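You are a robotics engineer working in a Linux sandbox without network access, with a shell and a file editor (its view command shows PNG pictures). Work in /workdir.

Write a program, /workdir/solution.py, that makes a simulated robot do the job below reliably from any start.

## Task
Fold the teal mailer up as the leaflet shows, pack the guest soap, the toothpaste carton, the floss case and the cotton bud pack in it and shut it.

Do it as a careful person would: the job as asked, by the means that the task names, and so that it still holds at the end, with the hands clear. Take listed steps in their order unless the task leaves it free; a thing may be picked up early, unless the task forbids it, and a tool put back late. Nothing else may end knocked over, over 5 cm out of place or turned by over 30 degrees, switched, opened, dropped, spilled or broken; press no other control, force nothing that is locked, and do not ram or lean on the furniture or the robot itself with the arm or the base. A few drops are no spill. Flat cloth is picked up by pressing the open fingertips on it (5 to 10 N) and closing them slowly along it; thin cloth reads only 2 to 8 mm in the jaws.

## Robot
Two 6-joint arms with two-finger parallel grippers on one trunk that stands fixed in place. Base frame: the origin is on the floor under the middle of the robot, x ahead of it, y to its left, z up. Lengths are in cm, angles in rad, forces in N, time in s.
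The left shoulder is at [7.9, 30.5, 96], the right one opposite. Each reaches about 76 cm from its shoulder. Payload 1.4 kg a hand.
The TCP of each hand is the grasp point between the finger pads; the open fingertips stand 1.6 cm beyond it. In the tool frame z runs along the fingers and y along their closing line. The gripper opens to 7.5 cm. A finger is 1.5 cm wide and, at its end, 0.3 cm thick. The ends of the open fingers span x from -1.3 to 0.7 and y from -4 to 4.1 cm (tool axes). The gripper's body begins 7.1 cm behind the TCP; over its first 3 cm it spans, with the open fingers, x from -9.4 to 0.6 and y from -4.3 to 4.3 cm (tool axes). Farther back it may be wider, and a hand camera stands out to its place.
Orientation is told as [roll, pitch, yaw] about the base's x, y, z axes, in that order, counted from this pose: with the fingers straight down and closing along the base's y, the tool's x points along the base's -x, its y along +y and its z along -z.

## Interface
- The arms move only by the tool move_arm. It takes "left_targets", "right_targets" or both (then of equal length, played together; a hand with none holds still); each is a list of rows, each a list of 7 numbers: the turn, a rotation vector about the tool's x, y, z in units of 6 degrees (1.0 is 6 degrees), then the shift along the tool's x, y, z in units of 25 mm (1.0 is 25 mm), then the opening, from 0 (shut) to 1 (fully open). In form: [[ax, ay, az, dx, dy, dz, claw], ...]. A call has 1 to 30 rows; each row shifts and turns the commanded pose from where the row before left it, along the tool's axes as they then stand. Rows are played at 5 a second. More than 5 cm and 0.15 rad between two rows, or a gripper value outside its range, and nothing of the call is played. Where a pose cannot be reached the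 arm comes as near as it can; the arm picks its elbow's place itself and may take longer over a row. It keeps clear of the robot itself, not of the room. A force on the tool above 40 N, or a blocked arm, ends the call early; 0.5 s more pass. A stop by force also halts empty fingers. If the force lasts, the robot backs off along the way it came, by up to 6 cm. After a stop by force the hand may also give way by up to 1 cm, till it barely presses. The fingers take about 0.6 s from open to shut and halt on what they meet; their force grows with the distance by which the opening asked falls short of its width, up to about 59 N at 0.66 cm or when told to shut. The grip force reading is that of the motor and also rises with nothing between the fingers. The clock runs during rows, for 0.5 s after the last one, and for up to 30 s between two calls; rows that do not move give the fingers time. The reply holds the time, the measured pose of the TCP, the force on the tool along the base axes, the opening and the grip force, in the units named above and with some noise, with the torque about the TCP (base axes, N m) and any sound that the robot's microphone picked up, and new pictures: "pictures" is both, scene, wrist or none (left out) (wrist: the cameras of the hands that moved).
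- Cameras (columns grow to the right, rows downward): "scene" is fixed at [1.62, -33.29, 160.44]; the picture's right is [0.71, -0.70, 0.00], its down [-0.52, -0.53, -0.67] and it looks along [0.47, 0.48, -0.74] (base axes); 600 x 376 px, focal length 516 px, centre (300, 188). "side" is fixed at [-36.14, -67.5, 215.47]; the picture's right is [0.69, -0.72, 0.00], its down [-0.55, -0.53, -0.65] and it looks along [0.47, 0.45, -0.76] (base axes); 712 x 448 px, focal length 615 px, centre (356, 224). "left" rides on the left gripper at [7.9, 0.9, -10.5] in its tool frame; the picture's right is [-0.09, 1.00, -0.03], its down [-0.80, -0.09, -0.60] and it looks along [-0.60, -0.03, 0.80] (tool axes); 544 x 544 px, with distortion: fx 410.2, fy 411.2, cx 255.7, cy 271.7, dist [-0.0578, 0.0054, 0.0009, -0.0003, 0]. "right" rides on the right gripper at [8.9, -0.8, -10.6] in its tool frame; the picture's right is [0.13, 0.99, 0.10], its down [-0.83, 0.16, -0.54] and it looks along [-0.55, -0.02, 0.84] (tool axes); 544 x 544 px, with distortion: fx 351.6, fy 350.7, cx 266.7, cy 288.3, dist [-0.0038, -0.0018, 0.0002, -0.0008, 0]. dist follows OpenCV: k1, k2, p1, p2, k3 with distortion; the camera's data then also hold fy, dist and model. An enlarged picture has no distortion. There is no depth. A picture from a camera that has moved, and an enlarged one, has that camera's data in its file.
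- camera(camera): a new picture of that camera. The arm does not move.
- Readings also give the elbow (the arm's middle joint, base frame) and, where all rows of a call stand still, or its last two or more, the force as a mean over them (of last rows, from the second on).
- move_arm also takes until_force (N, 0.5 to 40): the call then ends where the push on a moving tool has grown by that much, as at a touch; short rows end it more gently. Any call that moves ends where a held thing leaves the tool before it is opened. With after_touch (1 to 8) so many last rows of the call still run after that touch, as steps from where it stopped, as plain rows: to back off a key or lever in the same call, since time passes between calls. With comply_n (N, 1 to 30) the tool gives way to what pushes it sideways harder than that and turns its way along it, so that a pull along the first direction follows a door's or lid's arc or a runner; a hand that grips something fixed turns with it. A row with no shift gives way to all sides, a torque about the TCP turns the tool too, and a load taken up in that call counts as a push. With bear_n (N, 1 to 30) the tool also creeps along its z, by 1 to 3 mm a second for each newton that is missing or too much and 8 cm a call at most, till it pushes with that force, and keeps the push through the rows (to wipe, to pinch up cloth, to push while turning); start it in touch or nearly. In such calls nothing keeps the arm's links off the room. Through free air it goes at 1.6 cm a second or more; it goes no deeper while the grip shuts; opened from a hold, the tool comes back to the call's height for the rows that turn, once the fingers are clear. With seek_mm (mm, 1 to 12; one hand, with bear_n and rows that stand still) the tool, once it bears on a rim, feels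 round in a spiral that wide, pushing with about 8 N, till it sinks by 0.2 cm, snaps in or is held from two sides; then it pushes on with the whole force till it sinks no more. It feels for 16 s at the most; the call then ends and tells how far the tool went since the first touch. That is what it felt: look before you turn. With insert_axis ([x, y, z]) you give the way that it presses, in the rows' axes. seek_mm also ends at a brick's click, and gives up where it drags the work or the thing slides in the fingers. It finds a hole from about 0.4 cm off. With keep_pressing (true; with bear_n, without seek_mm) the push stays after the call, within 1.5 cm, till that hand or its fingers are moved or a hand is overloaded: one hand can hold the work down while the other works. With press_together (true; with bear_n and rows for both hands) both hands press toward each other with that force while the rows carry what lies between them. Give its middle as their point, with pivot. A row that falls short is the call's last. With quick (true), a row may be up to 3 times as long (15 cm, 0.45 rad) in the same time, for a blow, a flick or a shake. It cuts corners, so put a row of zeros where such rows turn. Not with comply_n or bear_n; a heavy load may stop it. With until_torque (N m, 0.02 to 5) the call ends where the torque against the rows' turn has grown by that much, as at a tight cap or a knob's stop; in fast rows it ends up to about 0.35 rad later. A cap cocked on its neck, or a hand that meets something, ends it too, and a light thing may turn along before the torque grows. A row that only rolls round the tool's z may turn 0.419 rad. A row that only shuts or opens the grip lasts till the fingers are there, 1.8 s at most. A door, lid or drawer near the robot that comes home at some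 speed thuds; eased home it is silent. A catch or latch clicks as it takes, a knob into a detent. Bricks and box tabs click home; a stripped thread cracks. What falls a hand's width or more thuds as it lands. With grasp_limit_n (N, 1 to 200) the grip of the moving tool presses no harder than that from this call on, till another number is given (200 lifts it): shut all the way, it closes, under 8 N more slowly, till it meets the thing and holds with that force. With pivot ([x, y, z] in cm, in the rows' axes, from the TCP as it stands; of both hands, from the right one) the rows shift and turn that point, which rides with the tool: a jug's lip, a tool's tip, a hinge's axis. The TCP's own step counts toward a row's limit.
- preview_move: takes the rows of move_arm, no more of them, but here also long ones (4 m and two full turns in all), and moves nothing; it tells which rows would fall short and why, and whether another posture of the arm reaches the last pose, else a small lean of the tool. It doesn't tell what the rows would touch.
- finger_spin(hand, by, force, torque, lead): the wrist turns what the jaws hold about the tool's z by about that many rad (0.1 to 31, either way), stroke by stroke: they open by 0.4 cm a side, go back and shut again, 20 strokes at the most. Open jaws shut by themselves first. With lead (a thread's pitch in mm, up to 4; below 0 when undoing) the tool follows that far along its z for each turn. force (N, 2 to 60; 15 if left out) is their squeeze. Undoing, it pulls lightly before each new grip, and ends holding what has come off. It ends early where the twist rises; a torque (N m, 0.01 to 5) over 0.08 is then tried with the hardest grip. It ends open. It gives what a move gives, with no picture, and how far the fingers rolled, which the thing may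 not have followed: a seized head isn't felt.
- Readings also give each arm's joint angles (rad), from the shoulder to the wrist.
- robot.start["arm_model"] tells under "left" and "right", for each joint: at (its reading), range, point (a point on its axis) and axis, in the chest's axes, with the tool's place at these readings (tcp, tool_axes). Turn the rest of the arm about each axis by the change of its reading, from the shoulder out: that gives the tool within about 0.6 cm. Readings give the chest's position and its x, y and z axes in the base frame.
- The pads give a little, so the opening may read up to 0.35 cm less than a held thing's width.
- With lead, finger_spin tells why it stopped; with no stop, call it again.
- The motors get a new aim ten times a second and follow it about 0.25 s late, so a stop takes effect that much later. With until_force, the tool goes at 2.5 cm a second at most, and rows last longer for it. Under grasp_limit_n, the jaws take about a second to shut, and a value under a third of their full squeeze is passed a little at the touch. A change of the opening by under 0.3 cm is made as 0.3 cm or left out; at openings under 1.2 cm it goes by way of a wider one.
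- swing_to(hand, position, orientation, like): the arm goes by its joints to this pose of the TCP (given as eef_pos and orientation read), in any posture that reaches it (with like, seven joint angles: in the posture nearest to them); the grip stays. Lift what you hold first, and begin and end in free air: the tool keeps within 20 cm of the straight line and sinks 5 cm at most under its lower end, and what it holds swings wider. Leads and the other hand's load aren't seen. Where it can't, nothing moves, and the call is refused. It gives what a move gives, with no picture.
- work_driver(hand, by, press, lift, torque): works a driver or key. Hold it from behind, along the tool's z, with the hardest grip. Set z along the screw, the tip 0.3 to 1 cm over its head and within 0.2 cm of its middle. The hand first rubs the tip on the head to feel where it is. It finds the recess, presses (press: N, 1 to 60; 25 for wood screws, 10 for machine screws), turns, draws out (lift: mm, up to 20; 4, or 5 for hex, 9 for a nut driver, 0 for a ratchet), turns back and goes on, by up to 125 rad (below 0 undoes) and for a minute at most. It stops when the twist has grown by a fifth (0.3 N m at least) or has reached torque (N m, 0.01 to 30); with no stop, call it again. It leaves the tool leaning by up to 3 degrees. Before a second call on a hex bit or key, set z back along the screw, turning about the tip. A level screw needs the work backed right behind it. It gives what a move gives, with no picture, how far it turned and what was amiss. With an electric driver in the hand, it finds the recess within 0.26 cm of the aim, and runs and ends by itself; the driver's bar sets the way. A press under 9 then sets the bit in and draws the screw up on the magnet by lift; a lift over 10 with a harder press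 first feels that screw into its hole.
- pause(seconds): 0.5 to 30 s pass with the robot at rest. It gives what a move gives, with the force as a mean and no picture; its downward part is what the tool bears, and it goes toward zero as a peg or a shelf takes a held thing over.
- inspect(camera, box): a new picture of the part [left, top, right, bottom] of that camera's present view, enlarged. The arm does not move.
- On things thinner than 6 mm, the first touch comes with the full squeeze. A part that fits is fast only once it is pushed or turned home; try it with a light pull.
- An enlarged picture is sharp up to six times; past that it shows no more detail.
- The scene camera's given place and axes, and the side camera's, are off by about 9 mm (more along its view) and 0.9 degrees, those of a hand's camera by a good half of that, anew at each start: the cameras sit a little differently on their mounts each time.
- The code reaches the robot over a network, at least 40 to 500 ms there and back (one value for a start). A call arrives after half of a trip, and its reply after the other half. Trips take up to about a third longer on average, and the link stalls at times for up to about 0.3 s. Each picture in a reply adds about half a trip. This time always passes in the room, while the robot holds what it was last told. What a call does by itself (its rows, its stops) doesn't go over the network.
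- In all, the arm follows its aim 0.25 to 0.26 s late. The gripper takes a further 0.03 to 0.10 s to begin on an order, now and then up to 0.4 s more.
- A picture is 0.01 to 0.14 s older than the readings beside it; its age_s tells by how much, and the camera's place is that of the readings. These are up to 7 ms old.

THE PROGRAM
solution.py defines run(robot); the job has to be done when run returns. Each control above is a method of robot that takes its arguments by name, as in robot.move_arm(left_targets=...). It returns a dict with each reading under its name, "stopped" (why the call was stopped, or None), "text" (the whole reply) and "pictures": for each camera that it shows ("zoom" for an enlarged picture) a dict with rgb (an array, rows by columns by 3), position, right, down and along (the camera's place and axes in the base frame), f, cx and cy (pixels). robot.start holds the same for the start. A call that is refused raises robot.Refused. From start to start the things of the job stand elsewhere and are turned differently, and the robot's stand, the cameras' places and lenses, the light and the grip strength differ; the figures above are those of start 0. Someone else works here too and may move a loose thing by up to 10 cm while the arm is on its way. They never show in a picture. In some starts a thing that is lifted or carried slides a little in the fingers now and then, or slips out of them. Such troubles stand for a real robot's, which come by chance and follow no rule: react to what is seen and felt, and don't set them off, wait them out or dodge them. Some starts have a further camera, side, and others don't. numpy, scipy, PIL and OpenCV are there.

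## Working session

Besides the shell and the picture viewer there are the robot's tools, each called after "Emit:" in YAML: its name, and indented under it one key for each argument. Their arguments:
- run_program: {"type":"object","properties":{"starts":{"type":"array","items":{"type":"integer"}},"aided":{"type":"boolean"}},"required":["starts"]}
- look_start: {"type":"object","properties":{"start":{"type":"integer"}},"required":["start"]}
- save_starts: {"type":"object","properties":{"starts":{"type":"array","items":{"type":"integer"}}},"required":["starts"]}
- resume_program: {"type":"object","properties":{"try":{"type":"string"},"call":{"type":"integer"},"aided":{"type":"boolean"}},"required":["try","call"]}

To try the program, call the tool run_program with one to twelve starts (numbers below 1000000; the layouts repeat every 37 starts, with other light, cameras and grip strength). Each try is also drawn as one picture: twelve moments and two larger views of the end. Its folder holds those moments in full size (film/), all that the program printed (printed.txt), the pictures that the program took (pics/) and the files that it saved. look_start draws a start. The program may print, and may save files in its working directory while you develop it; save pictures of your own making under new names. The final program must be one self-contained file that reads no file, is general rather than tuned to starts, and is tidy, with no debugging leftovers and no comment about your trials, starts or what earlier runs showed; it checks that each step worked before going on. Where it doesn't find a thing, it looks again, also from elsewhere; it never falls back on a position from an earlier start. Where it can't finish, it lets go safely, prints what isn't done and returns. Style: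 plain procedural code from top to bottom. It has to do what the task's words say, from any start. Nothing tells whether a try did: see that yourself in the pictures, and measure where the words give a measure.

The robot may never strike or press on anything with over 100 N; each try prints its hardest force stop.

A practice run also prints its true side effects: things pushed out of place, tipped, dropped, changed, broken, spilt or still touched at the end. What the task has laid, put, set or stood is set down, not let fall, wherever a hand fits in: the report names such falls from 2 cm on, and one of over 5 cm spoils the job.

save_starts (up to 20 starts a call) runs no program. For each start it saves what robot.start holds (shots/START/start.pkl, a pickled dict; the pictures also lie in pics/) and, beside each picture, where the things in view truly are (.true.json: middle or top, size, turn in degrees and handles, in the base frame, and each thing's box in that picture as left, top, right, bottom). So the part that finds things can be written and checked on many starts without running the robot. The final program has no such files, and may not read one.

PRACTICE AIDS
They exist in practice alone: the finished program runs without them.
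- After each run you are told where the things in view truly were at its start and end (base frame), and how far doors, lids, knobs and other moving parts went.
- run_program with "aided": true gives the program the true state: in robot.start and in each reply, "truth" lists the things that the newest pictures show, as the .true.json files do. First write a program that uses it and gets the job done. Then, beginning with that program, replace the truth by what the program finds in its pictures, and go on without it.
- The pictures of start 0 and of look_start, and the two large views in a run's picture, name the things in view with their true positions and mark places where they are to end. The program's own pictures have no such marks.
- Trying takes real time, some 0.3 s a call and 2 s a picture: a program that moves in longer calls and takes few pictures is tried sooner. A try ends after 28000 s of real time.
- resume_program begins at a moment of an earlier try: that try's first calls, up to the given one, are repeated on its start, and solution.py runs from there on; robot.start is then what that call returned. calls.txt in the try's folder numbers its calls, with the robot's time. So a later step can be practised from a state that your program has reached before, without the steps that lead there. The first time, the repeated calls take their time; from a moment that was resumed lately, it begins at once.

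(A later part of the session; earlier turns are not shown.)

```bash
cd /workdir && cat src/70_touch* src/72_handle*
```

```text
# ---------------------------------------------------------------- working on the mailer with a fingertip

CREASE_MOMENT = 1.0  # N cm that a centimetre of crease resists with


def at(x, y, z):
    """The point at x, y of the mailer's frame and z above the table."""
    return apply(S.box, (x, y, z - HALF))


def stance(side, facing, lean=0.0, toward=0.0):
    """A tool's axes, with the headings counted in the mailer's frame; mirrored for side -1."""
    return S.box[:3, :3] @ tool((0, 0, 0), 90 + side * (facing - 90), lean, 90 + side * (toward - 90))[:3, :3]


def flat_on(hand, place, push, lean):
    """A tool's axes with the flat of its fingers toward a push, leaning into it."""
    toward = bearing_of(push)
    return tool(place, toward + 90 * np.sign(wrap(bearing_of(place - S.arm[hand].points[0]) - toward)), lean, toward)[:3, :3]


def tip_of(hand, point=TIP):
    return apply(where(hand), point)


def hinge_of(name, along=0.0, **angles):
    """A place on a panel's crease and the directions about it, with some hinges at other angles than now."""
    panel = PANELS[name]
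    parent, axis = panel_poses(S.box, S.angles | angles)[panel.parent], np.abs(cross(UP, panel.way))
    return SimpleNamespace(centre=apply(parent, panel.crease + along * axis), flat=parent[:3, :3] @ panel.way, normal=parent[:3, 2],
                           length=((panel.outline - panel.crease[:2]) @ panel.way[:2]).max(),
                           moment=CREASE_MOMENT * np.ptp(panel.outline @ axis[:2]))


def outward(hinge, angle):
    return math.cos(math.radians(angle)) * hinge.flat + math.sin(math.radians(angle)) * hinge.normal


def spot(hinge, angle, radius, inside=-0.35):
    return hinge.centre + radius * outward(hinge, angle) + inside * outward(hinge, angle + 90)


def polar(hinge, place):
    a, b = (place - hinge.centre) @ hinge.flat, (place - hinge.centre) @ hinge.normal
    return math.hypot(a, b), (math.degrees(math.atan2(b, a)) + 90) % 360 - 90


def swung(hinge, angle):
    return pose(p=hinge.centre) @ pose(turn(cross(hinge.flat, hinge.normal), angle)) @ pose(p=-hinge.centre)


def sprung(angle):
    """The angle at which a crease comes to rest after it was folded so far."""
    return max(0.0, 0.58 * (angle - 13))


def span(begin, end, step=12.0):
    return np.linspace(begin, end, 1 + max(1, math.ceil(abs(end - begin) / step)))[1:]


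def pin(hand, axes, place, force):
    """Hold the mailer down with shut fingertips, in a stance and at a place in its frame."""
    for _ in range(3):
        if is_pinning(hand) and np.linalg.norm((tip_of(hand) - at(*place))[:2]) < 2.5:
            return
        unpin()
        park(other(hand))
        T = placed(stance(*axes), at(*place))
        reach(hand, shifted(T, UP), 0.0)
        go(hand, T, bearing_on(hand, T, -force * UP), pace=0.8)
        S.pin = SimpleNamespace(hand=hand, pose=T, force=force)
        look()


def braced(push):
    """The aim of the pinning hand that takes its share of a sideways push."""
    return bearing_on(S.pin.hand, S.pin.pose, -S.pin.force * UP - 0.5 * push * (1, 1, 0))


def unpin():
    if S.pin:
        hand, force, T, S.pin = S.pin.hand, S.pin.force, where(S.pin.hand), None
        if force:
            go(hand, bearing_on(hand, T, -0.6 * force * UP), bearing_on(hand, T, -4 * UP), shifted(T, 1.5 * UP), pace=3.5)
            withdraw(hand, 5)
        else:
            let_go(hand, 0.35)


def prise(hand, hinge, length, push, top, creases=1):
    """Press a pad against a flat panel's edge, lift it by friction and turn it on to the angle top; tell how far it came."""
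    R = flat_on(hand, spot(hinge, 0, length), -hinge.flat, 11)
    pad = np.array([TIP[0], 2.3 * np.sign(R[:, 1] @ hinge.flat), TIP[2]])

    def aim(place, force):
        return bearing_on(hand, placed(R, place, pad), force, pad)

    edge = spot(hinge, 0, length, -HALF)
    reach(hand, placed(R, edge + 1.3 * hinge.flat + UP, pad), 0.6, 3)
    go(hand, aim(edge + 1.3 * hinge.flat, -3 * UP), aim(edge, -3 * UP - 3 * hinge.flat), pace=0.4, rest=1)
    length = min(length + 0.3, polar(hinge, tip_of(hand, pad))[0])
    follow({hand: [aim(spot(hinge, 0, length, -HALF), -3 * UP - push * hinge.flat)], S.pin.hand: [braced(-push * hinge.flat)]}, pace=0.6)
    angle, extra, held = 0.0, 0.0, True
    for _ in range(30):
        step = 4 if angle < 20 else 7
        lift = hinge.moment / length * np.interp(angle / creases, (0, 13, 25), (0.6, 1.35, 1.1))
        press = min(push, 3 + lift / math.tan(math.radians(max(1, angle - 12))))
        go(hand, aim(spot(hinge, angle + step, length, 0), (lift + extra) * outward(hinge, angle + 90) - press * outward(hinge, angle + step / 2)), pace=0.06 * step)
        before, (radius, angle) = angle, polar(hinge, tip_of(hand, pad))
        held = radius > 0.9 * length - 0.6
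        extra += np.clip(0.15 * (step - 0.5 - (angle - before)), -0.8, 0.6) * 6 / length
        if angle > top or not held:
            break
    lowered = [aim(spot(hinge, a, length, 0), -outward(hinge, a)) for a in span(angle, 0.4 * angle)] if held else []
    follow({hand: lowered + [placed(R, spot(hinge, 0.4 * angle, length, 0) + 1.5 * hinge.flat + UP, pad)],
            S.pin.hand: [braced(0 * UP)]}, pace=0.8)
    withdraw(hand, 3)
    return angle if held else before


def pushing(hand, hinge, R, angle, radius, share, inside=-0.35, steep=0.0):
    """The aim of a fingertip that bears on a panel's outer face with a share of what its crease resists with."""
    place = spot(hinge, angle, radius, inside)
    r, a = polar(hinge, place)
    return bearing_on(hand, placed(R, place), share * hinge.moment / r * (outward(hinge, a + 90) - steep * outward(hinge, a)))


def pushed_angle(hand, hinge, inside=-0.35):
    radius, angle = polar(hinge, tip_of(hand))
    return angle - math.degrees(math.asin(np.clip(inside / radius, -1, 1)))


def slip_under(hand, hinge, R, angle, length):
    """Slide the shut fingertips under a panel's raised edge."""
    height = max(0.0, (length - 2) * math.sin(math.radians(angle)) - 1.0)
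    edge, down = length * math.cos(math.radians(angle)), 2.5 * (height == 0) * UP
    reach(hand, placed(R, spot(hinge, 0, edge + 1.4, height + 1)), 0.0, 2)
    go(hand, *[bearing_on(hand, placed(R, spot(hinge, 0, r, height)), -down) for r in (edge + 1.4, edge - 1.6)], pace=0.5)


def press_on(hand, hinge, R, goal, radius, share, most, seconds):
    """Bear harder on a panel until it has come to an angle, and keep it there while the crease sets."""
    for _ in range(24):
        now = pushed_angle(hand, hinge)
        if seconds <= 0 or polar(hinge, tip_of(hand))[0] < 0.6 * radius:
            break
        if now > goal + 1.5 or now < goal - 1.5 and share < most:
            share = min(most, share + np.sign(goal - now) * np.clip(0.06 * abs(goal - now), 0.25, 0.6))
            go(hand, pushing(hand, hinge, R, np.clip(now, goal - 12, goal), radius, share, steep=0.25), pace=0.7, rest=1)
        if now > goal - 1.5 or share >= most:
            call("pause", seconds=2)
            seconds -= 2.5


# ---------------------------------------------------------------- handling the things

GENTLE = 8  # N of grip on a light carton


def thing_gap(balls, name):
    """How far the nearest of some balls is from a thing."""
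    size = np.array(THINGS[name])
    beside = np.abs(apply(inv(S.things[name]), balls[:, :3]) - size * UP / 2) - size / 2
    return (np.linalg.norm(np.maximum(beside, 0), axis=1) - balls[:, 3]).min()


def opening_for(hand, name, T):
    """The widest useful opening with which a hand can come to a pose over a thing, or None."""
    if not fits(hand, T @ pose(p=(0, 0, -6))) or not fits(hand, shifted(T, 2 * UP)) or not fits(hand, T):
        return None
    q = posture(hand, T)[0]
    for slack in (2.6, 1.8, 1.1):
        opening = (THINGS[name][1] + slack) / 7.5
        balls = arm_balls(hand, q, opening)
        if gaps(hand, q, opening)[0] > 0.1 and all(thing_gap(balls, n) > 0.1 * slack for n in S.things if n != name):
            return opening
    return None


def grip_on(name, lean, tilt=0, share=0.0):
    """A tool pose in a thing's frame that takes it across its breadth, by a share of its length behind its middle."""
    length, breadth, _ = THINGS[name]
    place = (-share * length, 0, 0.45 + 0.6 * breadth * abs(math.sin(math.radians(tilt))))
    return placed(turn((1, 0, 0), tilt) @ tool(place, 0, lean, 0)[:3, :3], place)


def face_grip(hand, name, grip):
    """Turn a thing's frame to that of its like sides from which a hand can take it with a grip; tell whether there is one."""
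    T, bearing = S.things[name], from_shoulder(hand, S.things[name][:3, 3])[1]
    for angle in sorted(range(0, 360, symmetry(name)), key=lambda a: abs(wrap(yaw_of(T) + a - bearing))):
        if opening_for(hand, name, T @ upright(0, 0, 0, angle) @ grip):
            S.things[name] = T @ upright(0, 0, 0, angle)
            return True
    return False


def symmetry(name):
    return 90 if THINGS[name][0] == THINGS[name][1] else 180


def sight_thing(hand, name):
    """Look at a thing from close by; tell whether it still lies where it was."""
    before = S.things[name]
    T = spot_thing([take_view(hand)], name, around(before[:3, 3], 14), before[2, 3] - S.table)
    if T is None:
        withdraw(hand, 6)
        find_things([name])
        return False
    turned = math.remainder(yaw_of(T) - yaw_of(before), symmetry(name))
    S.things[name] = upright(*T[:3, 3], yaw_of(before) + turned)
    return np.linalg.norm(T[:3, 3] - before[:3, 3]) < 1.0 and abs(turned) < 12


def pick(hand, name, grip):
    """Take a thing with a grip; tell whether the hand has it."""
    opening = opening_for(hand, name, S.things[name] @ grip)
    park(other(hand))
    reach(hand, S.things[name] @ grip @ pose(p=(0, 0, -5.5)), opening, 0)
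    if not sight_thing(hand, name):
        return False
    T = S.things[name] @ grip
    go(hand, T @ pose(p=(0, 0, -4)), T, pace=1.0, rest=1)
    settle(hand, T, 0.3, 1)
    set_grip(hand, 0.0, grasp_limit_n=GENTLE)
    if abs(width(hand) + 0.1 - THINGS[name][1]) > 0.5:
        let_go(hand, opening, 7)
        sight_thing(hand, name)
        return False
    seat = inv(where(hand)) @ S.things[name]
    S.held = SimpleNamespace(hand=hand, name=name, grip=inv(pose(inv(grip)[:3, :3], seat[:3, 3] * (1, 0, 1) + inv(grip)[:3, 3] * (0, 1, 0))))
    return True


def bring(*poses, pace=1.5):
    """Move the held thing through some poses, and check that it is still in the fingers."""
    go(S.held.hand, *[T @ S.held.grip for T in poses], pace=pace, rest=1)
    if width(S.held.hand) < THINGS[S.held.name][1] - 0.8:
        raise Failed(f"the {S.held.name} has slipped from the fingers")


def carry_to(goal):
    """Lift the held thing a little and carry it level to a pose."""
    hand, grip = S.held.hand, S.held.grip
    way = [true_pose(S.arm[hand], q) @ inv(grip) for q in np.linspace(S.arm[hand].aim_joints, posture(hand, goal @ grip)[0], 7)]
    bring(upright(*way[0][:2, 3], goal[2, 3], yaw_of(way[0])), pace=1.0)
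    bring(*[upright(*T[:2, 3], goal[2, 3], yaw_of(T)) for T in way[1:]], pace=2.5)


def release(slack):
    hand, name = S.held.hand, S.held.name
    T, S.held = where(hand) @ inv(S.held.grip), None
    S.things[name] = upright(*T[:2, 3], S.table, yaw_of(T))
    set_grip(hand, (THINGS[name][1] + slack) / 7.5)
    withdraw(hand, 7)


def lay_down(goal, height=3.5):
    carry_to(shifted(goal, height * UP))
    bring(shifted(goal, -0.1 * UP), pace=0.8)
    release(2.0)


def put_back():
    """Lay a thing that is still in the fingers where it was taken from."""
    try:
        if S.held and width(S.held.hand) > 1:
            lay_down(S.things[S.held.name], 9)
    finally:
        S.held = None


def rake(hand, name):
    """Draw a thing nearer with the flat of the shut fingers."""
    centre = S.things[name][:3, 3]
    bearing = from_shoulder(hand, centre)[1]
    way = heading(bearing)
    beyond = np.min(np.array(THINGS[name][:2]) / 2 / (np.abs(way @ S.things[name][:3, :2]) + 1e-6)) + 2.2
    T = tool(centre + beyond * way + 0.9 * UP, bearing + 90 * S.arm[hand].side, 48, bearing)
    park(other(hand))
    reach(hand, shifted(T, 3 * UP), 0.0, 3)
    go(hand, T, shifted(T, -9 * way), shifted(T, -8 * way + 4 * UP), pace=0.8)
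    withdraw(hand, 5)
    S.things[name] = shifted(S.things[name], -8 * way)
    stand_over(hand, S.things[name][:3, 3], 28)
    sight_thing(hand, name)


def nearest_hands(name):
    return sorted(HANDS, key=lambda hand: from_shoulder(hand, S.things[name][:3, 3])[0])


def free_spot(hand, name, grip):
    """A pose beside the working area at which a hand can lay a thing down."""
    side = S.arm[hand].side
    taken = footprints(panel_hulls(S.box) + [corners_of(n, T, 1.5) for n, T in S.things.items() if n != name])
    room, spots = depth_within(S.top & ~taken), []
    for x in range(30, 58, 2):
        for y in range(41, 58, 2):
            T = upright(x, y * side, S.table, 0)
            clear = on_map(room, np.vstack([corners_of(name, T), T[:3, 3]])).min()
            spots.append((min(clear, 3.5) - 0.04 * y - 0.02 * abs(x - 43), T))
    for _, T in sorted(spots, key=lambda s: -s[0])[:25]:
        if on_map(room, corners_of(name, T)).min() > 1 and fits(hand, T @ grip) and fits(hand, shifted(T, 4 * UP) @ grip):
            return T
    return None


def set_aside(name):
    """Lay a thing down beside the working area, where it is easy to take again."""
    for tilt in (0, 9, -9):
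        for hand in nearest_hands(name):
            for grip in [grip_on(name, lean, tilt, share) for share in (0, 0.22) for lean in (20, 0, 35, 47)]:
                goal = free_spot(hand, name, grip) if face_grip(hand, name, grip) else None
                if goal is not None:
                    if pick(hand, name, grip):
                        lay_down(goal)
                        sight_thing(hand, name)
                    return
    rake(nearest_hands(name)[0], name)


def is_aside(name):
    return np.abs(corners_of(name, S.things[name])[:, 1]).min() > 37.5


# ---------------------------------------------------------------- pushing the flat blank into place

WORK_X = 41.0  # how far ahead of the robot the mailer's floor is worked on
BLANK_MIDDLE = 5j  # its centre of friction; places on the table are complex numbers here
FRICTION_RADIUS = 15.0


def blank_pushes():
    """Pushes square to the blank's edge: their place and way, and the shift and turn that they give, in thirds."""
    place, out = BLANK[:, 0] + 1j * BLANK[:, 1], BLANK_OUT[:, 0] + 1j * BLANK_OUT[:, 1]
    beside = (place[None] - place[:, None]) / out[:, None]
    straight = np.all([(np.abs(beside - side) < 0.35).any(1) for side in (1.2j, -1.2j)], 0) & (np.abs(beside - 1.6).min(1) > 1.2)
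    k, length = (grid.ravel() for grid in np.meshgrid(np.flatnonzero(straight)[::3], (1.5, 3, 5, 8, 12, 17, 23)))
    lever = (np.conj(place[k] - BLANK_MIDDLE) * -out[k]).imag + 1e-6
    pivot = BLANK_MIDDLE - 1j * out[k] * FRICTION_RADIUS ** 2 / lever
    turns = np.exp(1j * np.outer(np.sign(lever) * length / np.abs(place[k] - pivot), np.linspace(0, 1, 4)))
    return SimpleNamespace(place=place[k], way=-out[k], turns=turns, shifts=pivot[:, None] * (1 - turns))


PUSHES = blank_pushes()


def misplacement(origin, turned):
    """How far a blank is from lying across the robot, either way round; 0 if near enough."""
    way = np.sign(turned.real)
    miss = origin - WORK_X + 7j * way
    return np.hypot(np.maximum(np.abs(miss.real) - 0.7, 0), np.maximum(np.abs(miss.imag) - 1.5, 0)) + 20 * np.maximum(np.abs(np.angle(way * turned)) - 0.04, 0)


def blank_place():
    return np.array([S.box[0, 3] + 1j * S.box[1, 3]]), np.array([S.box[0, 0] + 1j * S.box[1, 0]])


def plan_pushes():
    """The pushes with which good series of pushes begin, the best first."""
    def at_places(image, z):
        return on_map(image, np.stack([z.real, z.imag], -1))

    things = footprints([corners_of(name, T) for name, T in S.things.items()])
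    room, standing = depth_within((S.top | (MAP_X < 56)) & (MAP_X > 13) & ~things), depth_within(S.top & ~things & (MAP_X > 29) & (MAP_X < 67))
    rim = (BLANK[:, 0] + 1j * BLANK[:, 1])[::5]
    origin, turned = blank_place()
    need, first, best = min(1.5, at_places(room, origin + turned * rim).min()), None, {}
    for depth in range(5):
        origins, turns = origin[:, None, None] + turned[:, None, None] * PUSHES.shifts, turned[:, None, None] * PUSHES.turns
        finger = origins + turns * (PUSHES.place - PUSHES.way)[:, None]
        cost = misplacement(origins[..., -1], turns[..., -1]) + 999 * (at_places(standing, finger).min(-1) < 2)
        i, k = np.unravel_index(np.argsort(cost, None)[:2500], cost.shape)
        good = (at_places(room, origins[i, k, :, None] + turns[i, k, :, None] * rim).min((1, 2)) >= need) & (cost[i, k] < 999)
        i, k = i[good][:150], k[good][:150]
        origin, turned, first = origins[i, k, -1], turns[i, k, -1], k if first is None else first[i]
        for push, total in zip(first, cost[i, k] + 1.5 * depth):
            best[push] = min(best.get(push, np.inf), total)
    now = blank_place()
    return sorted(best, key=lambda k: best[k] + 0.15 * misplacement(now[0] + now[1] * PUSHES.shifts[k, -1], now[1] * PUSHES.turns[k, -1])[0])


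def wedging(hand, T, way):
    """How much of the table's drag on sliding fingertips turns into pressing them down."""
    dragged, borne = (apply(bearing_on(hand, T, force), TIP)[2] - apply(T, TIP)[2] for force in ((way.real, way.imag, 0), UP))
    return dragged / borne


def push_blank():
    """Give the blank one push at its edge, with the shut fingertips sliding on the table."""
    origin, turned = blank_place()
    for k in plan_pushes()[:40]:
        origins, turns = origin + turned * PUSHES.shifts[k], turned * PUSHES.turns[k]
        ways, places = turns * PUSHES.way[k], origins + turns * (PUSHES.place[k] - 0.25 * PUSHES.way[k])
        ways, places = np.r_[ways[0], ways], np.r_[places[0] - 1.3 * ways[0], places]
        places = np.c_[places.real, places.imag, np.full(5, S.table)]
        for hand in sorted(HANDS, key=lambda h: from_shoulder(h, places[2])[0]):
            quarter = 90 * np.sign(wrap(from_shoulder(hand, places[2])[1] - np.angle(ways[2], deg=True)))
            path = [tool(place, np.angle(way, deg=True) + quarter, np.interp(radius, (42, 68), (0, 47)), bearing)
                    for place, way in zip(places, ways) for radius, bearing in [from_shoulder(hand, place)]]
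            if all(fits(hand, T, 0.0) and fits(hand, shifted(T, 4 * UP), 0.0) and wedging(hand, T, way) < 0.5 for T, way in zip(path, ways)):
                reach(hand, shifted(path[0], UP), 0.0, 3)
                go(hand, bearing_on(hand, path[0], -2.5 * UP),
                   *[bearing_on(hand, T, (1.5 * way.real, 1.5 * way.imag, -2.5)) for T, way in zip(path[1:], ways[1:])], pace=0.8, rest=1)
                go(hand, shifted(where(hand), (-0.7 * ways[-1].real, -0.7 * ways[-1].imag, 0.5)), shifted(where(hand), 4 * UP), pace=1.2)
                S.box = upright(origins[-1].real, origins[-1].imag, S.box[2, 3], np.angle(turns[-1], deg=True))
                look(moved=7, by=[hand])
                park(hand)
                return
    raise Failed("the flat mailer cannot be pushed into place")
```

```bash
cd /workdir && cat src/80_walls* src/82_sides* src/83_pack* src/84_lid*
```

```text
# ---------------------------------------------------------------- the front and back walls
# The blank lies across the robot for these steps, with one hand on either end of it.

def ends():
    """The hands at the blank's front and at its back, and the side of it that is nearer to the robot."""
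    return ("left", "right", 1) if S.box[0, 0] < 0 else ("right", "left", -1)


def lift_edge(hand, name, along):
    for attempt in range(5):
        if S.angles[name] > 5.5:
            return
        hinge = hinge_of(name, along)
        S.angles[name] = max(S.angles[name], sprung(prise(hand, hinge, hinge.length, 14 + attempt, 30)))
        S.loose.add(name)
        look()
    raise Failed(f"the {name}'s edge does not come up")


def raise_front_edge():
    front, back, near = ends()
    pin(back, (near, 210, 40, -90), (3 * near, 1, 0.45), 23)
    lift_edge(front, "front", 4 * near)


def crease_flap():
    """Bend the flap up, which gives a hold for raising the back."""
    front, back, near = ends()
    pin(front, (near, 150, 42, 90), (2 * near, 15, 0.45), 23)
    lift_edge(back, "flap", 2 * near)
    hinge, angle = hinge_of("flap", 2 * near), S.angles["flap"]
    R = flat_on(back, spot(hinge, 0, 4), -hinge.flat, 48)
    slip_under(back, hinge, R, angle, hinge.length)
    go(back, *[pushing(back, hinge, R, a, 4.1, 1.1) for a in span(angle, 132)], pace=0.7, rest=1)
    press_on(back, hinge, R, 134, 4.1, 1.1, 4, 2)
    go(back, *[pushing(back, hinge, R, a, 4.1, 0) for a in span(130, 50)], pace=1.2)
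    withdraw(back, 4)
    look({"flap": 74}, by=[back])


def swing_lid_up():
    front, back, near = ends()
    pin(front, (near, 180, 32, 90), (3 * near, -2.5, 0.45), 20)
    hinge, root = hinge_of("back", 3 * near), hinge_of("flap", 3 * near)
    slope = polar(hinge, root.centre)[1]
    if slope < 7:
        T = placed(flat_on(back, root.centre, -hinge.flat, 90 - S.angles["flap"] - slope), spot(root, S.angles["flap"], 2.0, 0))
        way = [swung(hinge, a) @ swung(root, -0.35 * a) @ T for a in np.linspace(0, 40, 6)]
        reach(back, T, 0.4)
        set_grip(back, 0.0, grasp_limit_n=20)
        go(back, *way, pace=1.5, rest=2)
        go(back, *way[-2:1:-1], pace=1.5)
        let_go(back)
        look({"back": 14, "lid": -3})
    else:
        R = flat_on(back, spot(hinge, 0, 18), -hinge.flat, 45)
        reach(back, placed(R, spot(hinge, slope - 6, 19.5, 0)), 0.0, 2)
        go(back, placed(R, spot(hinge, max(1, slope - 9), 16, 0)), pace=1)
        go(back, *[pushing(back, hinge, R, a, 16, 1.1) for a in span(slope, 108)], pace=1.5, rest=1)
        go(back, *[pushing(back, hinge, R, a, 16, 0) for a in span(104, 42)], pace=2.5)
        withdraw(back)
        look({"back": 46}, by=[back])


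def fold_back():
    front, back, near = ends()
    pin(front, (near, 180, 32, 90), (3 * near, -2.5, 0.45), 20)
    hinge, angle = hinge_of("back", 3 * near), S.angles["back"]

    def axes(a):
        return flat_on(back, spot(hinge, 0, 6), -hinge.flat, np.interp(a, (55, 100), (68, 45)))

    reach(back, placed(axes(angle), spot(hinge, angle, 11, -3.5)), 0.0, 0)
    go(back, placed(axes(angle), spot(hinge, angle, 4.9, -0.8)), pace=1.5)
    go(back, *[pushing(back, hinge, axes(a), a, 4.9, np.interp(a, (angle, 95, 110), (0.3, 1.2, 2.4))) for a in span(angle, 136)], pace=0.7, rest=1)
    press_on(back, hinge, axes(136), 149, 4.8, 2.4, 6, 25)
    go(back, *[pushing(back, hinge, axes(136), a, 4.9, 0) for a in span(140, 70)], pace=1.2)
    withdraw(back)
    look({"back": 87, "lid": -20, "left back ear": -20, "right back ear": -20}, by=[back])


def fold_front():
    front, back, near = ends()
    pin(back, (near, 185, 20, 190), (5.5 * near, 1.0, 0.45), 23)
    hinge, angle = hinge_of("front", 2.5 * near), S.angles["front"]
    R = flat_on(front, spot(hinge, 0, 4), -hinge.flat, 48)
    slip_under(front, hinge, R, angle, hinge.length)
    go(front, *[pushing(front, hinge, R, a, 4.7, 1.1) for a in span(angle, 136)], pace=0.7, rest=1)
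    press_on(front, hinge, R, 149, 4.7, 1.1, 5, 25)
    go(front, *[pushing(front, hinge, R, a, 4.7, 0) for a in span(140, 70)], pace=1.2)
    withdraw(front)
    S.loose |= {"left front ear", "right front ear"}
    look({"front": 86}, by=[front])


def work_pose():
    return upright(WORK_X, 0, S.box[2, 3], -90)


def faces_robot():
    miss = inv(work_pose()) @ S.box
    return abs(yaw_of(miss)) < 6 and np.linalg.norm(miss[:2, 3]) < 2


def turn_box():
    """Take the mailer by its flap and slide it toward the pose in which it faces the robot."""
    unpin()
    park(*HANDS)
    look()
    hinge, angle, options = hinge_of("flap"), S.angles["flap"], []
    for hand in HANDS:
        for sign in (1, -1):
            z, y = -outward(hinge, angle), sign * outward(hinge, angle + 90)
            grip = inv(S.box) @ placed(np.c_[cross(y, z), y, z], spot(hinge, angle, 2.8, 0))
            if fits(hand, S.box @ grip @ pose(p=(0, 0, -5)), 0.5):
                q, way = posture(hand, S.box @ grip)[0], []
                for t in np.linspace(0, 1, 11):
                    q, room = solve(S.arm[hand], blend(S.box, work_pose(), t) @ grip, q)
                    if room < 0.15 or body_gap(hand, q, 0) < 1:
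                        break
                    way.append(blend(S.box, work_pose(), t))
                options.append((way, hand, grip))
    way, hand, grip = max(options, key=lambda option: len(option[0]), default=([], None, None))
    if len(way) < 2:
        raise Failed("the flap is out of reach")
    reach(hand, S.box @ grip, 0.5)
    set_grip(hand, 0.0, grasp_limit_n=20)
    go(hand, *[shifted(T @ grip, 0.6 * UP) for T in way], way[-1] @ grip, pace=1.2, rest=2)
    S.box = way[-1]
    let_go(hand, 0.5, 5)
    look(moved=5, by=[hand])


# ---------------------------------------------------------------- the ears and the side walls
# The mailer faces the robot from here on, so each hand has one side of it.

def hold_floor(hand):
    side = S.arm[hand].side
    pin(hand, (side, 80, 35, 55), (-5 * side, 0, 0.45), 14)


def fold_ear(hand, wall):
    hold_floor(other(hand))
    name, side = f"{hand} {wall} ear", -S.arm[hand].side
    hinge, angle = hinge_of(name, 7.6 if wall == "back" else -7.6), S.angles[name]
    stances = ((90, 140), (50, 40), (180, 105)) if wall == "back" else ((170, 165), (40, 28), (145, 200))

    def axes(a):
        return stance(side, *[np.interp(a, (0, 160), pair) for pair in stances])

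    def aim(a, share):
        return pushing(hand, hinge, axes(a), a, 4.5, share, -0.55)

    reach(hand, placed(axes(angle), spot(hinge, angle, 4.5, -2.0)), 0.0, 4)
    go(hand, aim(angle - 5, 0), *[aim(a, 1.1) for a in span(angle, 172)], pace=0.7, rest=4)
    if angle > 60:
        call("pause", seconds=10)
    go(hand, *[aim(a, 0) for a in span(170, 70)], pace=1.2)
    withdraw(hand, 5)
    look({name: 95})


def square_wall(hand, wall):
    """Set a wall upright by its ear."""
    side, end, before = -S.arm[hand].side, 1 if wall == "back" else -1, S.angles[wall]
    hinge, T = hinge_of(wall), placed(stance(side, 90, 35 + 10 * end, 90), at(9.85 * side, 2.2 * end, 3.2))
    reach(hand, swung(hinge, before - 90) @ T, 0.4, 5)
    set_grip(hand, 0.0, grasp_limit_n=8)
    go(hand, *[swung(hinge, a - 90) @ T for a in span(before, 92)], bearing_on(hand, swung(hinge, 4) @ T, -2 * UP), pace=0.4, rest=2)
    let_go(hand)
    look({wall: 88})


def rolling(hand, turned):
    """Aim and opening of a hand whose inner pad has turned the inner wall so far, while its outer pad backs the outer wall."""
    side = -S.arm[hand].side
    hinge = hinge_of(hand + " outer", np.interp(turned, (150, 230), (-0.3, 0.4)))
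    outer = min(90, turned - 20)
    rim = outer + np.interp(turned - outer, (20, 60, 125), (8, 35, 96))
    radius = np.interp(turned, (30, 70, 185, 238), (4.5, 2.8, 2.8, 5.3))
    place = spot(hinge, turned, radius, -HALF) + 6.09 * outward(hinge, outer) + 0.68 * outward(hinge, rim)
    lean, forward = np.interp(turned, (110, 180, 225, 240), (48, 30, 10, 0)), np.interp(turned, (60, 150, 230), (0, 20, 30))
    R = S.box[:3, :3] @ turn((0, side, 0), lean) @ tool((0, 0, 0), 90, forward, 90)[:3, :3]
    gap = (np.interp(turned, (112, 130, 170, 195), (2.0, 1.2, 1.0, HALF)) + (hinge.centre - place) @ hinge.flat) / math.cos(math.radians(lean))
    gap = min(gap, 7.5) if turned > 112 else np.interp(turned, (75, 108), (0, 5.2))
    pad = np.array([TIP[0], side * gap / 2, TIP[2]])
    force = np.interp(turned, (100, 118, 200, 238), (1.4, 4.0, 4.0, 1.0)) * outward(hinge, turned + 90) - np.interp(turned, (180, 210, 238), (0, 3, 1)) * hinge.flat
    return bearing_on(hand, placed(R, place, pad), force, pad), gap / 7.5


def side_edge(hand):
    """Distance and angle of a side's free edge from the floor's crease."""
    return polar(hinge_of(hand + " outer"), apply(panel_poses(S.box, S.angles)[hand + " inner"], (-23.2 * S.arm[hand].side, 0, 0)))


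def lift_side(hand):
    hold_floor(other(hand))
    S.angles[hand + " inner"] = sprung(0.63 * prise(hand, hinge_of(hand + " rim"), 6.74, 10, 42, 2))
    S.loose.add(hand + " inner")
    look()


def roll_side(hand):
    """Raise a side wall, roll it over the ears and squeeze its tabs across the floor into their slots."""
    side = -S.arm[hand].side
    hold_floor(other(hand))
    for wall in ("back", "front") * 2:
        if not S.latched and not 85 < S.angles[wall] < 93:
            square_wall(hand, wall)
    radius, angle = side_edge(hand)
    aims, openings = zip(*[rolling(hand, a) for a in span(30, 240, 8)])
    if angle < 30:
        slip_under(hand, hinge_of(hand + " outer", -0.3), stance(side, 90, 48, 180), angle, radius)
    else:
        reach(hand, aims[0], 0.0, 2)
    S.clicks = 0
    go(hand, *aims, grip=openings, pace=0.8, rest=1)
    R = stance(side, 90, 30, 90)
    for squeeze in (12, 24, 36, 200, 200):
        go(hand, placed(R, at((10.48 - min(width(hand), 2.8) / 2) * side, 0.4, 1.2)), grip=0.0, rest=2, grasp_limit_n=squeeze)
        if width(hand) < 1.1:
            break
    T = placed(R, at(10.05 * side, 0.4, 1.2))
    go(hand, T, grasp_limit_n=5, rest=1)
    go(hand, bearing_on(hand, T, -8 * UP), pace=0.7, rest=2)
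    closed = 0.5 < width(hand) < 1.1
    let_go(hand, 0.4, 7)
    rolled = dict.fromkeys(descendants(hand + " outer"), 90.0)
    look(rolled, by=[hand])
    if closed and S.angles[hand + " outer"] > (70 if S.clicks else 82):
        S.angles |= rolled | dict.fromkeys(("front", "back", hand + " front ear", hand + " back ear"), 90.0)
        S.loose -= {*rolled, "front", "back", hand + " front ear", hand + " back ear"}
        S.latched.add(hand)
        press_rim(hand)


def press_rim(hand):
    side = -S.arm[hand].side
    T = placed(stance(side, 180, 20, 90), at(9.7 * side, 0, 6.6))
    reach(hand, shifted(T, UP), 0.0, 2)
    go(hand, T, bearing_on(hand, T, -4 * UP), pace=0.5, rest=1)
    go(hand, bearing_on(hand, T, -12 * UP), bearing_on(hand, T, -25 * UP), pace=0.7, rest=1)
    go(hand, bearing_on(hand, T, -10 * UP), T, shifted(T, 3 * UP), pace=1)


# ---------------------------------------------------------------- packing

# Each thing's place on the mailer's floor, and the tilt that keeps the fingers off the wall beside it.
SLOTS = {"guest soap": (-4.2, 2.8, 17), "toothpaste carton": (-2.8, -2.3, -6),
         "floss case": (5.3, -2.0, -6), "cotton bud pack": (3.8, 3.2, 17)}


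def is_packed(name):
    corners = apply(inv(S.box), corners_of(name, S.things[name]))
    return np.abs(corners[:, 0]).max() < 8.6 and -4.9 < corners[:, 1].min() and corners[:, 1].max() < 6.4


def slot_pose(hand, name):
    """The pose in which a hand sets a thing down: on its lower edge, and heading away from that hand's side."""
    x, y, tilt = SLOTS[name]
    edge = np.array([0, -np.sign(tilt) * THINGS[name][1] / 2, 0])
    return S.box @ pose(turn((1, 0, 0), tilt), edge + (x, y, HALF)) @ upright(*-edge, 90 - 90 * S.arm[hand].side)


def pack(name):
    hand, grip = nearest_hands(name)[0], grip_on(name, 20)
    unpin()
    park(other(hand))
    look(by=[hand])
    if not is_aside(name) or not face_grip(hand, name, grip):
        set_aside(name)
    elif pick(hand, name, grip):
        slot = slot_pose(hand, name)
        beside = upright(*at(-20 * S.arm[hand].side, 0, 3.5), yaw_of(slot))
        above = upright(*at(SLOTS[name][0], 0, 8.5), yaw_of(slot))
        carry_to(beside)
        bring(shifted(beside, 5 * UP), above, slot @ pose(p=(0, 0, 6)), slot @ pose(p=(0, 0, 2.8)))
        settle(hand, slot @ pose(p=(0, 0, 2.8)) @ S.held.grip)
        bring(shifted(slot, -0.1 * UP), pace=0.5)
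        release(0.9)
        look(by=[hand])
        sight_thing(hand, name)


# ---------------------------------------------------------------- the lid

def hold_front(hand):
    """Take the front wall, slide the mailer to the working pose and hold it down there."""
    side = S.arm[hand].side
    grip = inv(S.box) @ placed(stance(side, 0, 20, 0), at(-3 * side, -5.9, 2.6))
    reach(hand, S.box @ grip, 0.35, 6)
    set_grip(hand, 0.0, grasp_limit_n=30)
    S.box = work_pose()
    go(hand, shifted(S.box @ grip, 0.3 * UP), S.box @ grip, pace=0.7, rest=1)
    go(hand, bearing_on(hand, S.box @ grip, -12 * UP), pace=0.7, rest=1)
    S.pin = SimpleNamespace(hand=hand, pose=S.box @ grip, force=0)
    look(moved=2)


def fold_wing(hand):
    unpin()
    park(hand)
    hold_front(other(hand))
    name, side = hand + " wing", -S.arm[hand].side
    angle, lid = S.angles[name], S.angles["lid"]

    def hinge(a):
        return hinge_of(name, 17.8, lid=lid + np.interp(a, (0, 12, 60, 90, 150), (0, 12, 12, 4, -11)))

    def axes(a):
        return stance(side, *[np.interp(a, (40, 165), pair) for pair in ((135, 60), (60, 60), (180, 133))])

    def aim(a, share):
        return pushing(hand, hinge(a), axes(a), a, 4.3, share, -0.6)

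    reach(hand, placed(axes(angle), spot(hinge_of(name, 17.8), angle, 4.3, -2.2)), 0.0, 3)
    go(hand, aim(angle - 5, 0), *[aim(a, 1.1) for a in span(angle, 178)], pace=0.7, rest=4)
    if angle > 60:
        call("pause", seconds=10)
    go(hand, *[aim(a, 0) for a in span(178, 62)], pace=1.2)
    withdraw(hand, 5)
    look({name: 94})


def hold_rim():
    pin("left", (1, 90, 52, 0), (-10, 0, 6.45), 15)


def crease_lid(hand):
    hold_rim()
    side, hinge, angle = -S.arm[hand].side, hinge_of("lid"), S.angles["lid"]

    def axes(a):
        return stance(side, *[np.interp(a, (-20, 60), pair) for pair in ((160, 165), (55, 35), (165, 140))])

    reach(hand, placed(axes(angle), spot(hinge, angle, 9.5, -2.2)), 0.0, 4)
    go(hand, *[pushing(hand, hinge, axes(a), a, 9.5, 1.1) for a in span(angle, 80)], pace=1.2, rest=1)
    call("pause", seconds=10)
    go(hand, *[pushing(hand, hinge, axes(a), a, 9.5, 0) for a in span(80, 25)], pace=1.5)
    withdraw(hand, 5)
    look({"lid": 47})


def straddle(hand, on_lid, in_front):
    """Pose and opening of a hand with its fingertips at two places."""
    y = unit(on_lid - in_front) * S.arm[hand].side
    x = turn(y, -30) @ (-S.arm[hand].side * S.box[:3, 0])
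    return placed(np.c_[x, y, cross(x, y)], (on_lid + in_front) / 2), min(1.0, np.linalg.norm(on_lid - in_front) / 7.5)


def lid_and_flap(lid, flap, inside=-0.2):
    return spot(hinge_of("lid"), lid, 7.9, inside - 0.1), spot(hinge_of("flap", lid=lid), flap, 3.5, inside)


def flap_tip():
    """The flap's free edge in the mailer's frame."""
    return apply(inv(S.box), spot(hinge_of("flap"), S.angles["flap"], 5.55, 0))


def is_tucked():
    return flap_tip()[1] > -6.2 and flap_tip()[2] < 5.6


def tuck_flap(hand):
    """Curl the flap under with a pinch, lead it in behind the front wall and follow the lid down with one fingertip."""
    hold_rim()
    lid, flap = S.angles["lid"], S.angles["flap"]
    reach(hand, *straddle(hand, *lid_and_flap(lid, flap, -1.0)), 3)
    for angles in ((lid, flap), (lid + 2, 92), (max(lid + 3, 52), 114), (63, 114), (70, 109)):
        lead(hand, *straddle(hand, *lid_and_flap(*angles)))
    for lid, height in ((71, 7.2), (87, 5.2)):
        lead(hand, *straddle(hand, lid_and_flap(lid, 90)[0], at(0, -7.3, height)))
    withdraw(hand, 5)
    look({"lid": 85, "flap": 92}, by=[hand])


def press_lid(hand):
    hold_rim()
    side, hinge, angle = -S.arm[hand].side, hinge_of("lid"), S.angles["lid"]
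    R = stance(side, 170, 25, 130)
    reach(hand, placed(R, spot(hinge, angle, 10.2, -2)), 0.0, 3)
    go(hand, *[pushing(hand, hinge, R, a, 10.2, 1.5) for a in span(angle, 90)], pushing(hand, hinge, R, 90, 10.2, 6), pace=0.7, rest=1)
    call("pause", seconds=20)
    go(hand, *[pushing(hand, hinge, R, a, 10.2, 0) for a in (92, 75)], pace=0.7)
    withdraw(hand, 5)
    unpin()
    S.angles["lid"] = 90
    park(other(hand))
    look({"lid": 90, "flap": 90}, by=[hand])
```

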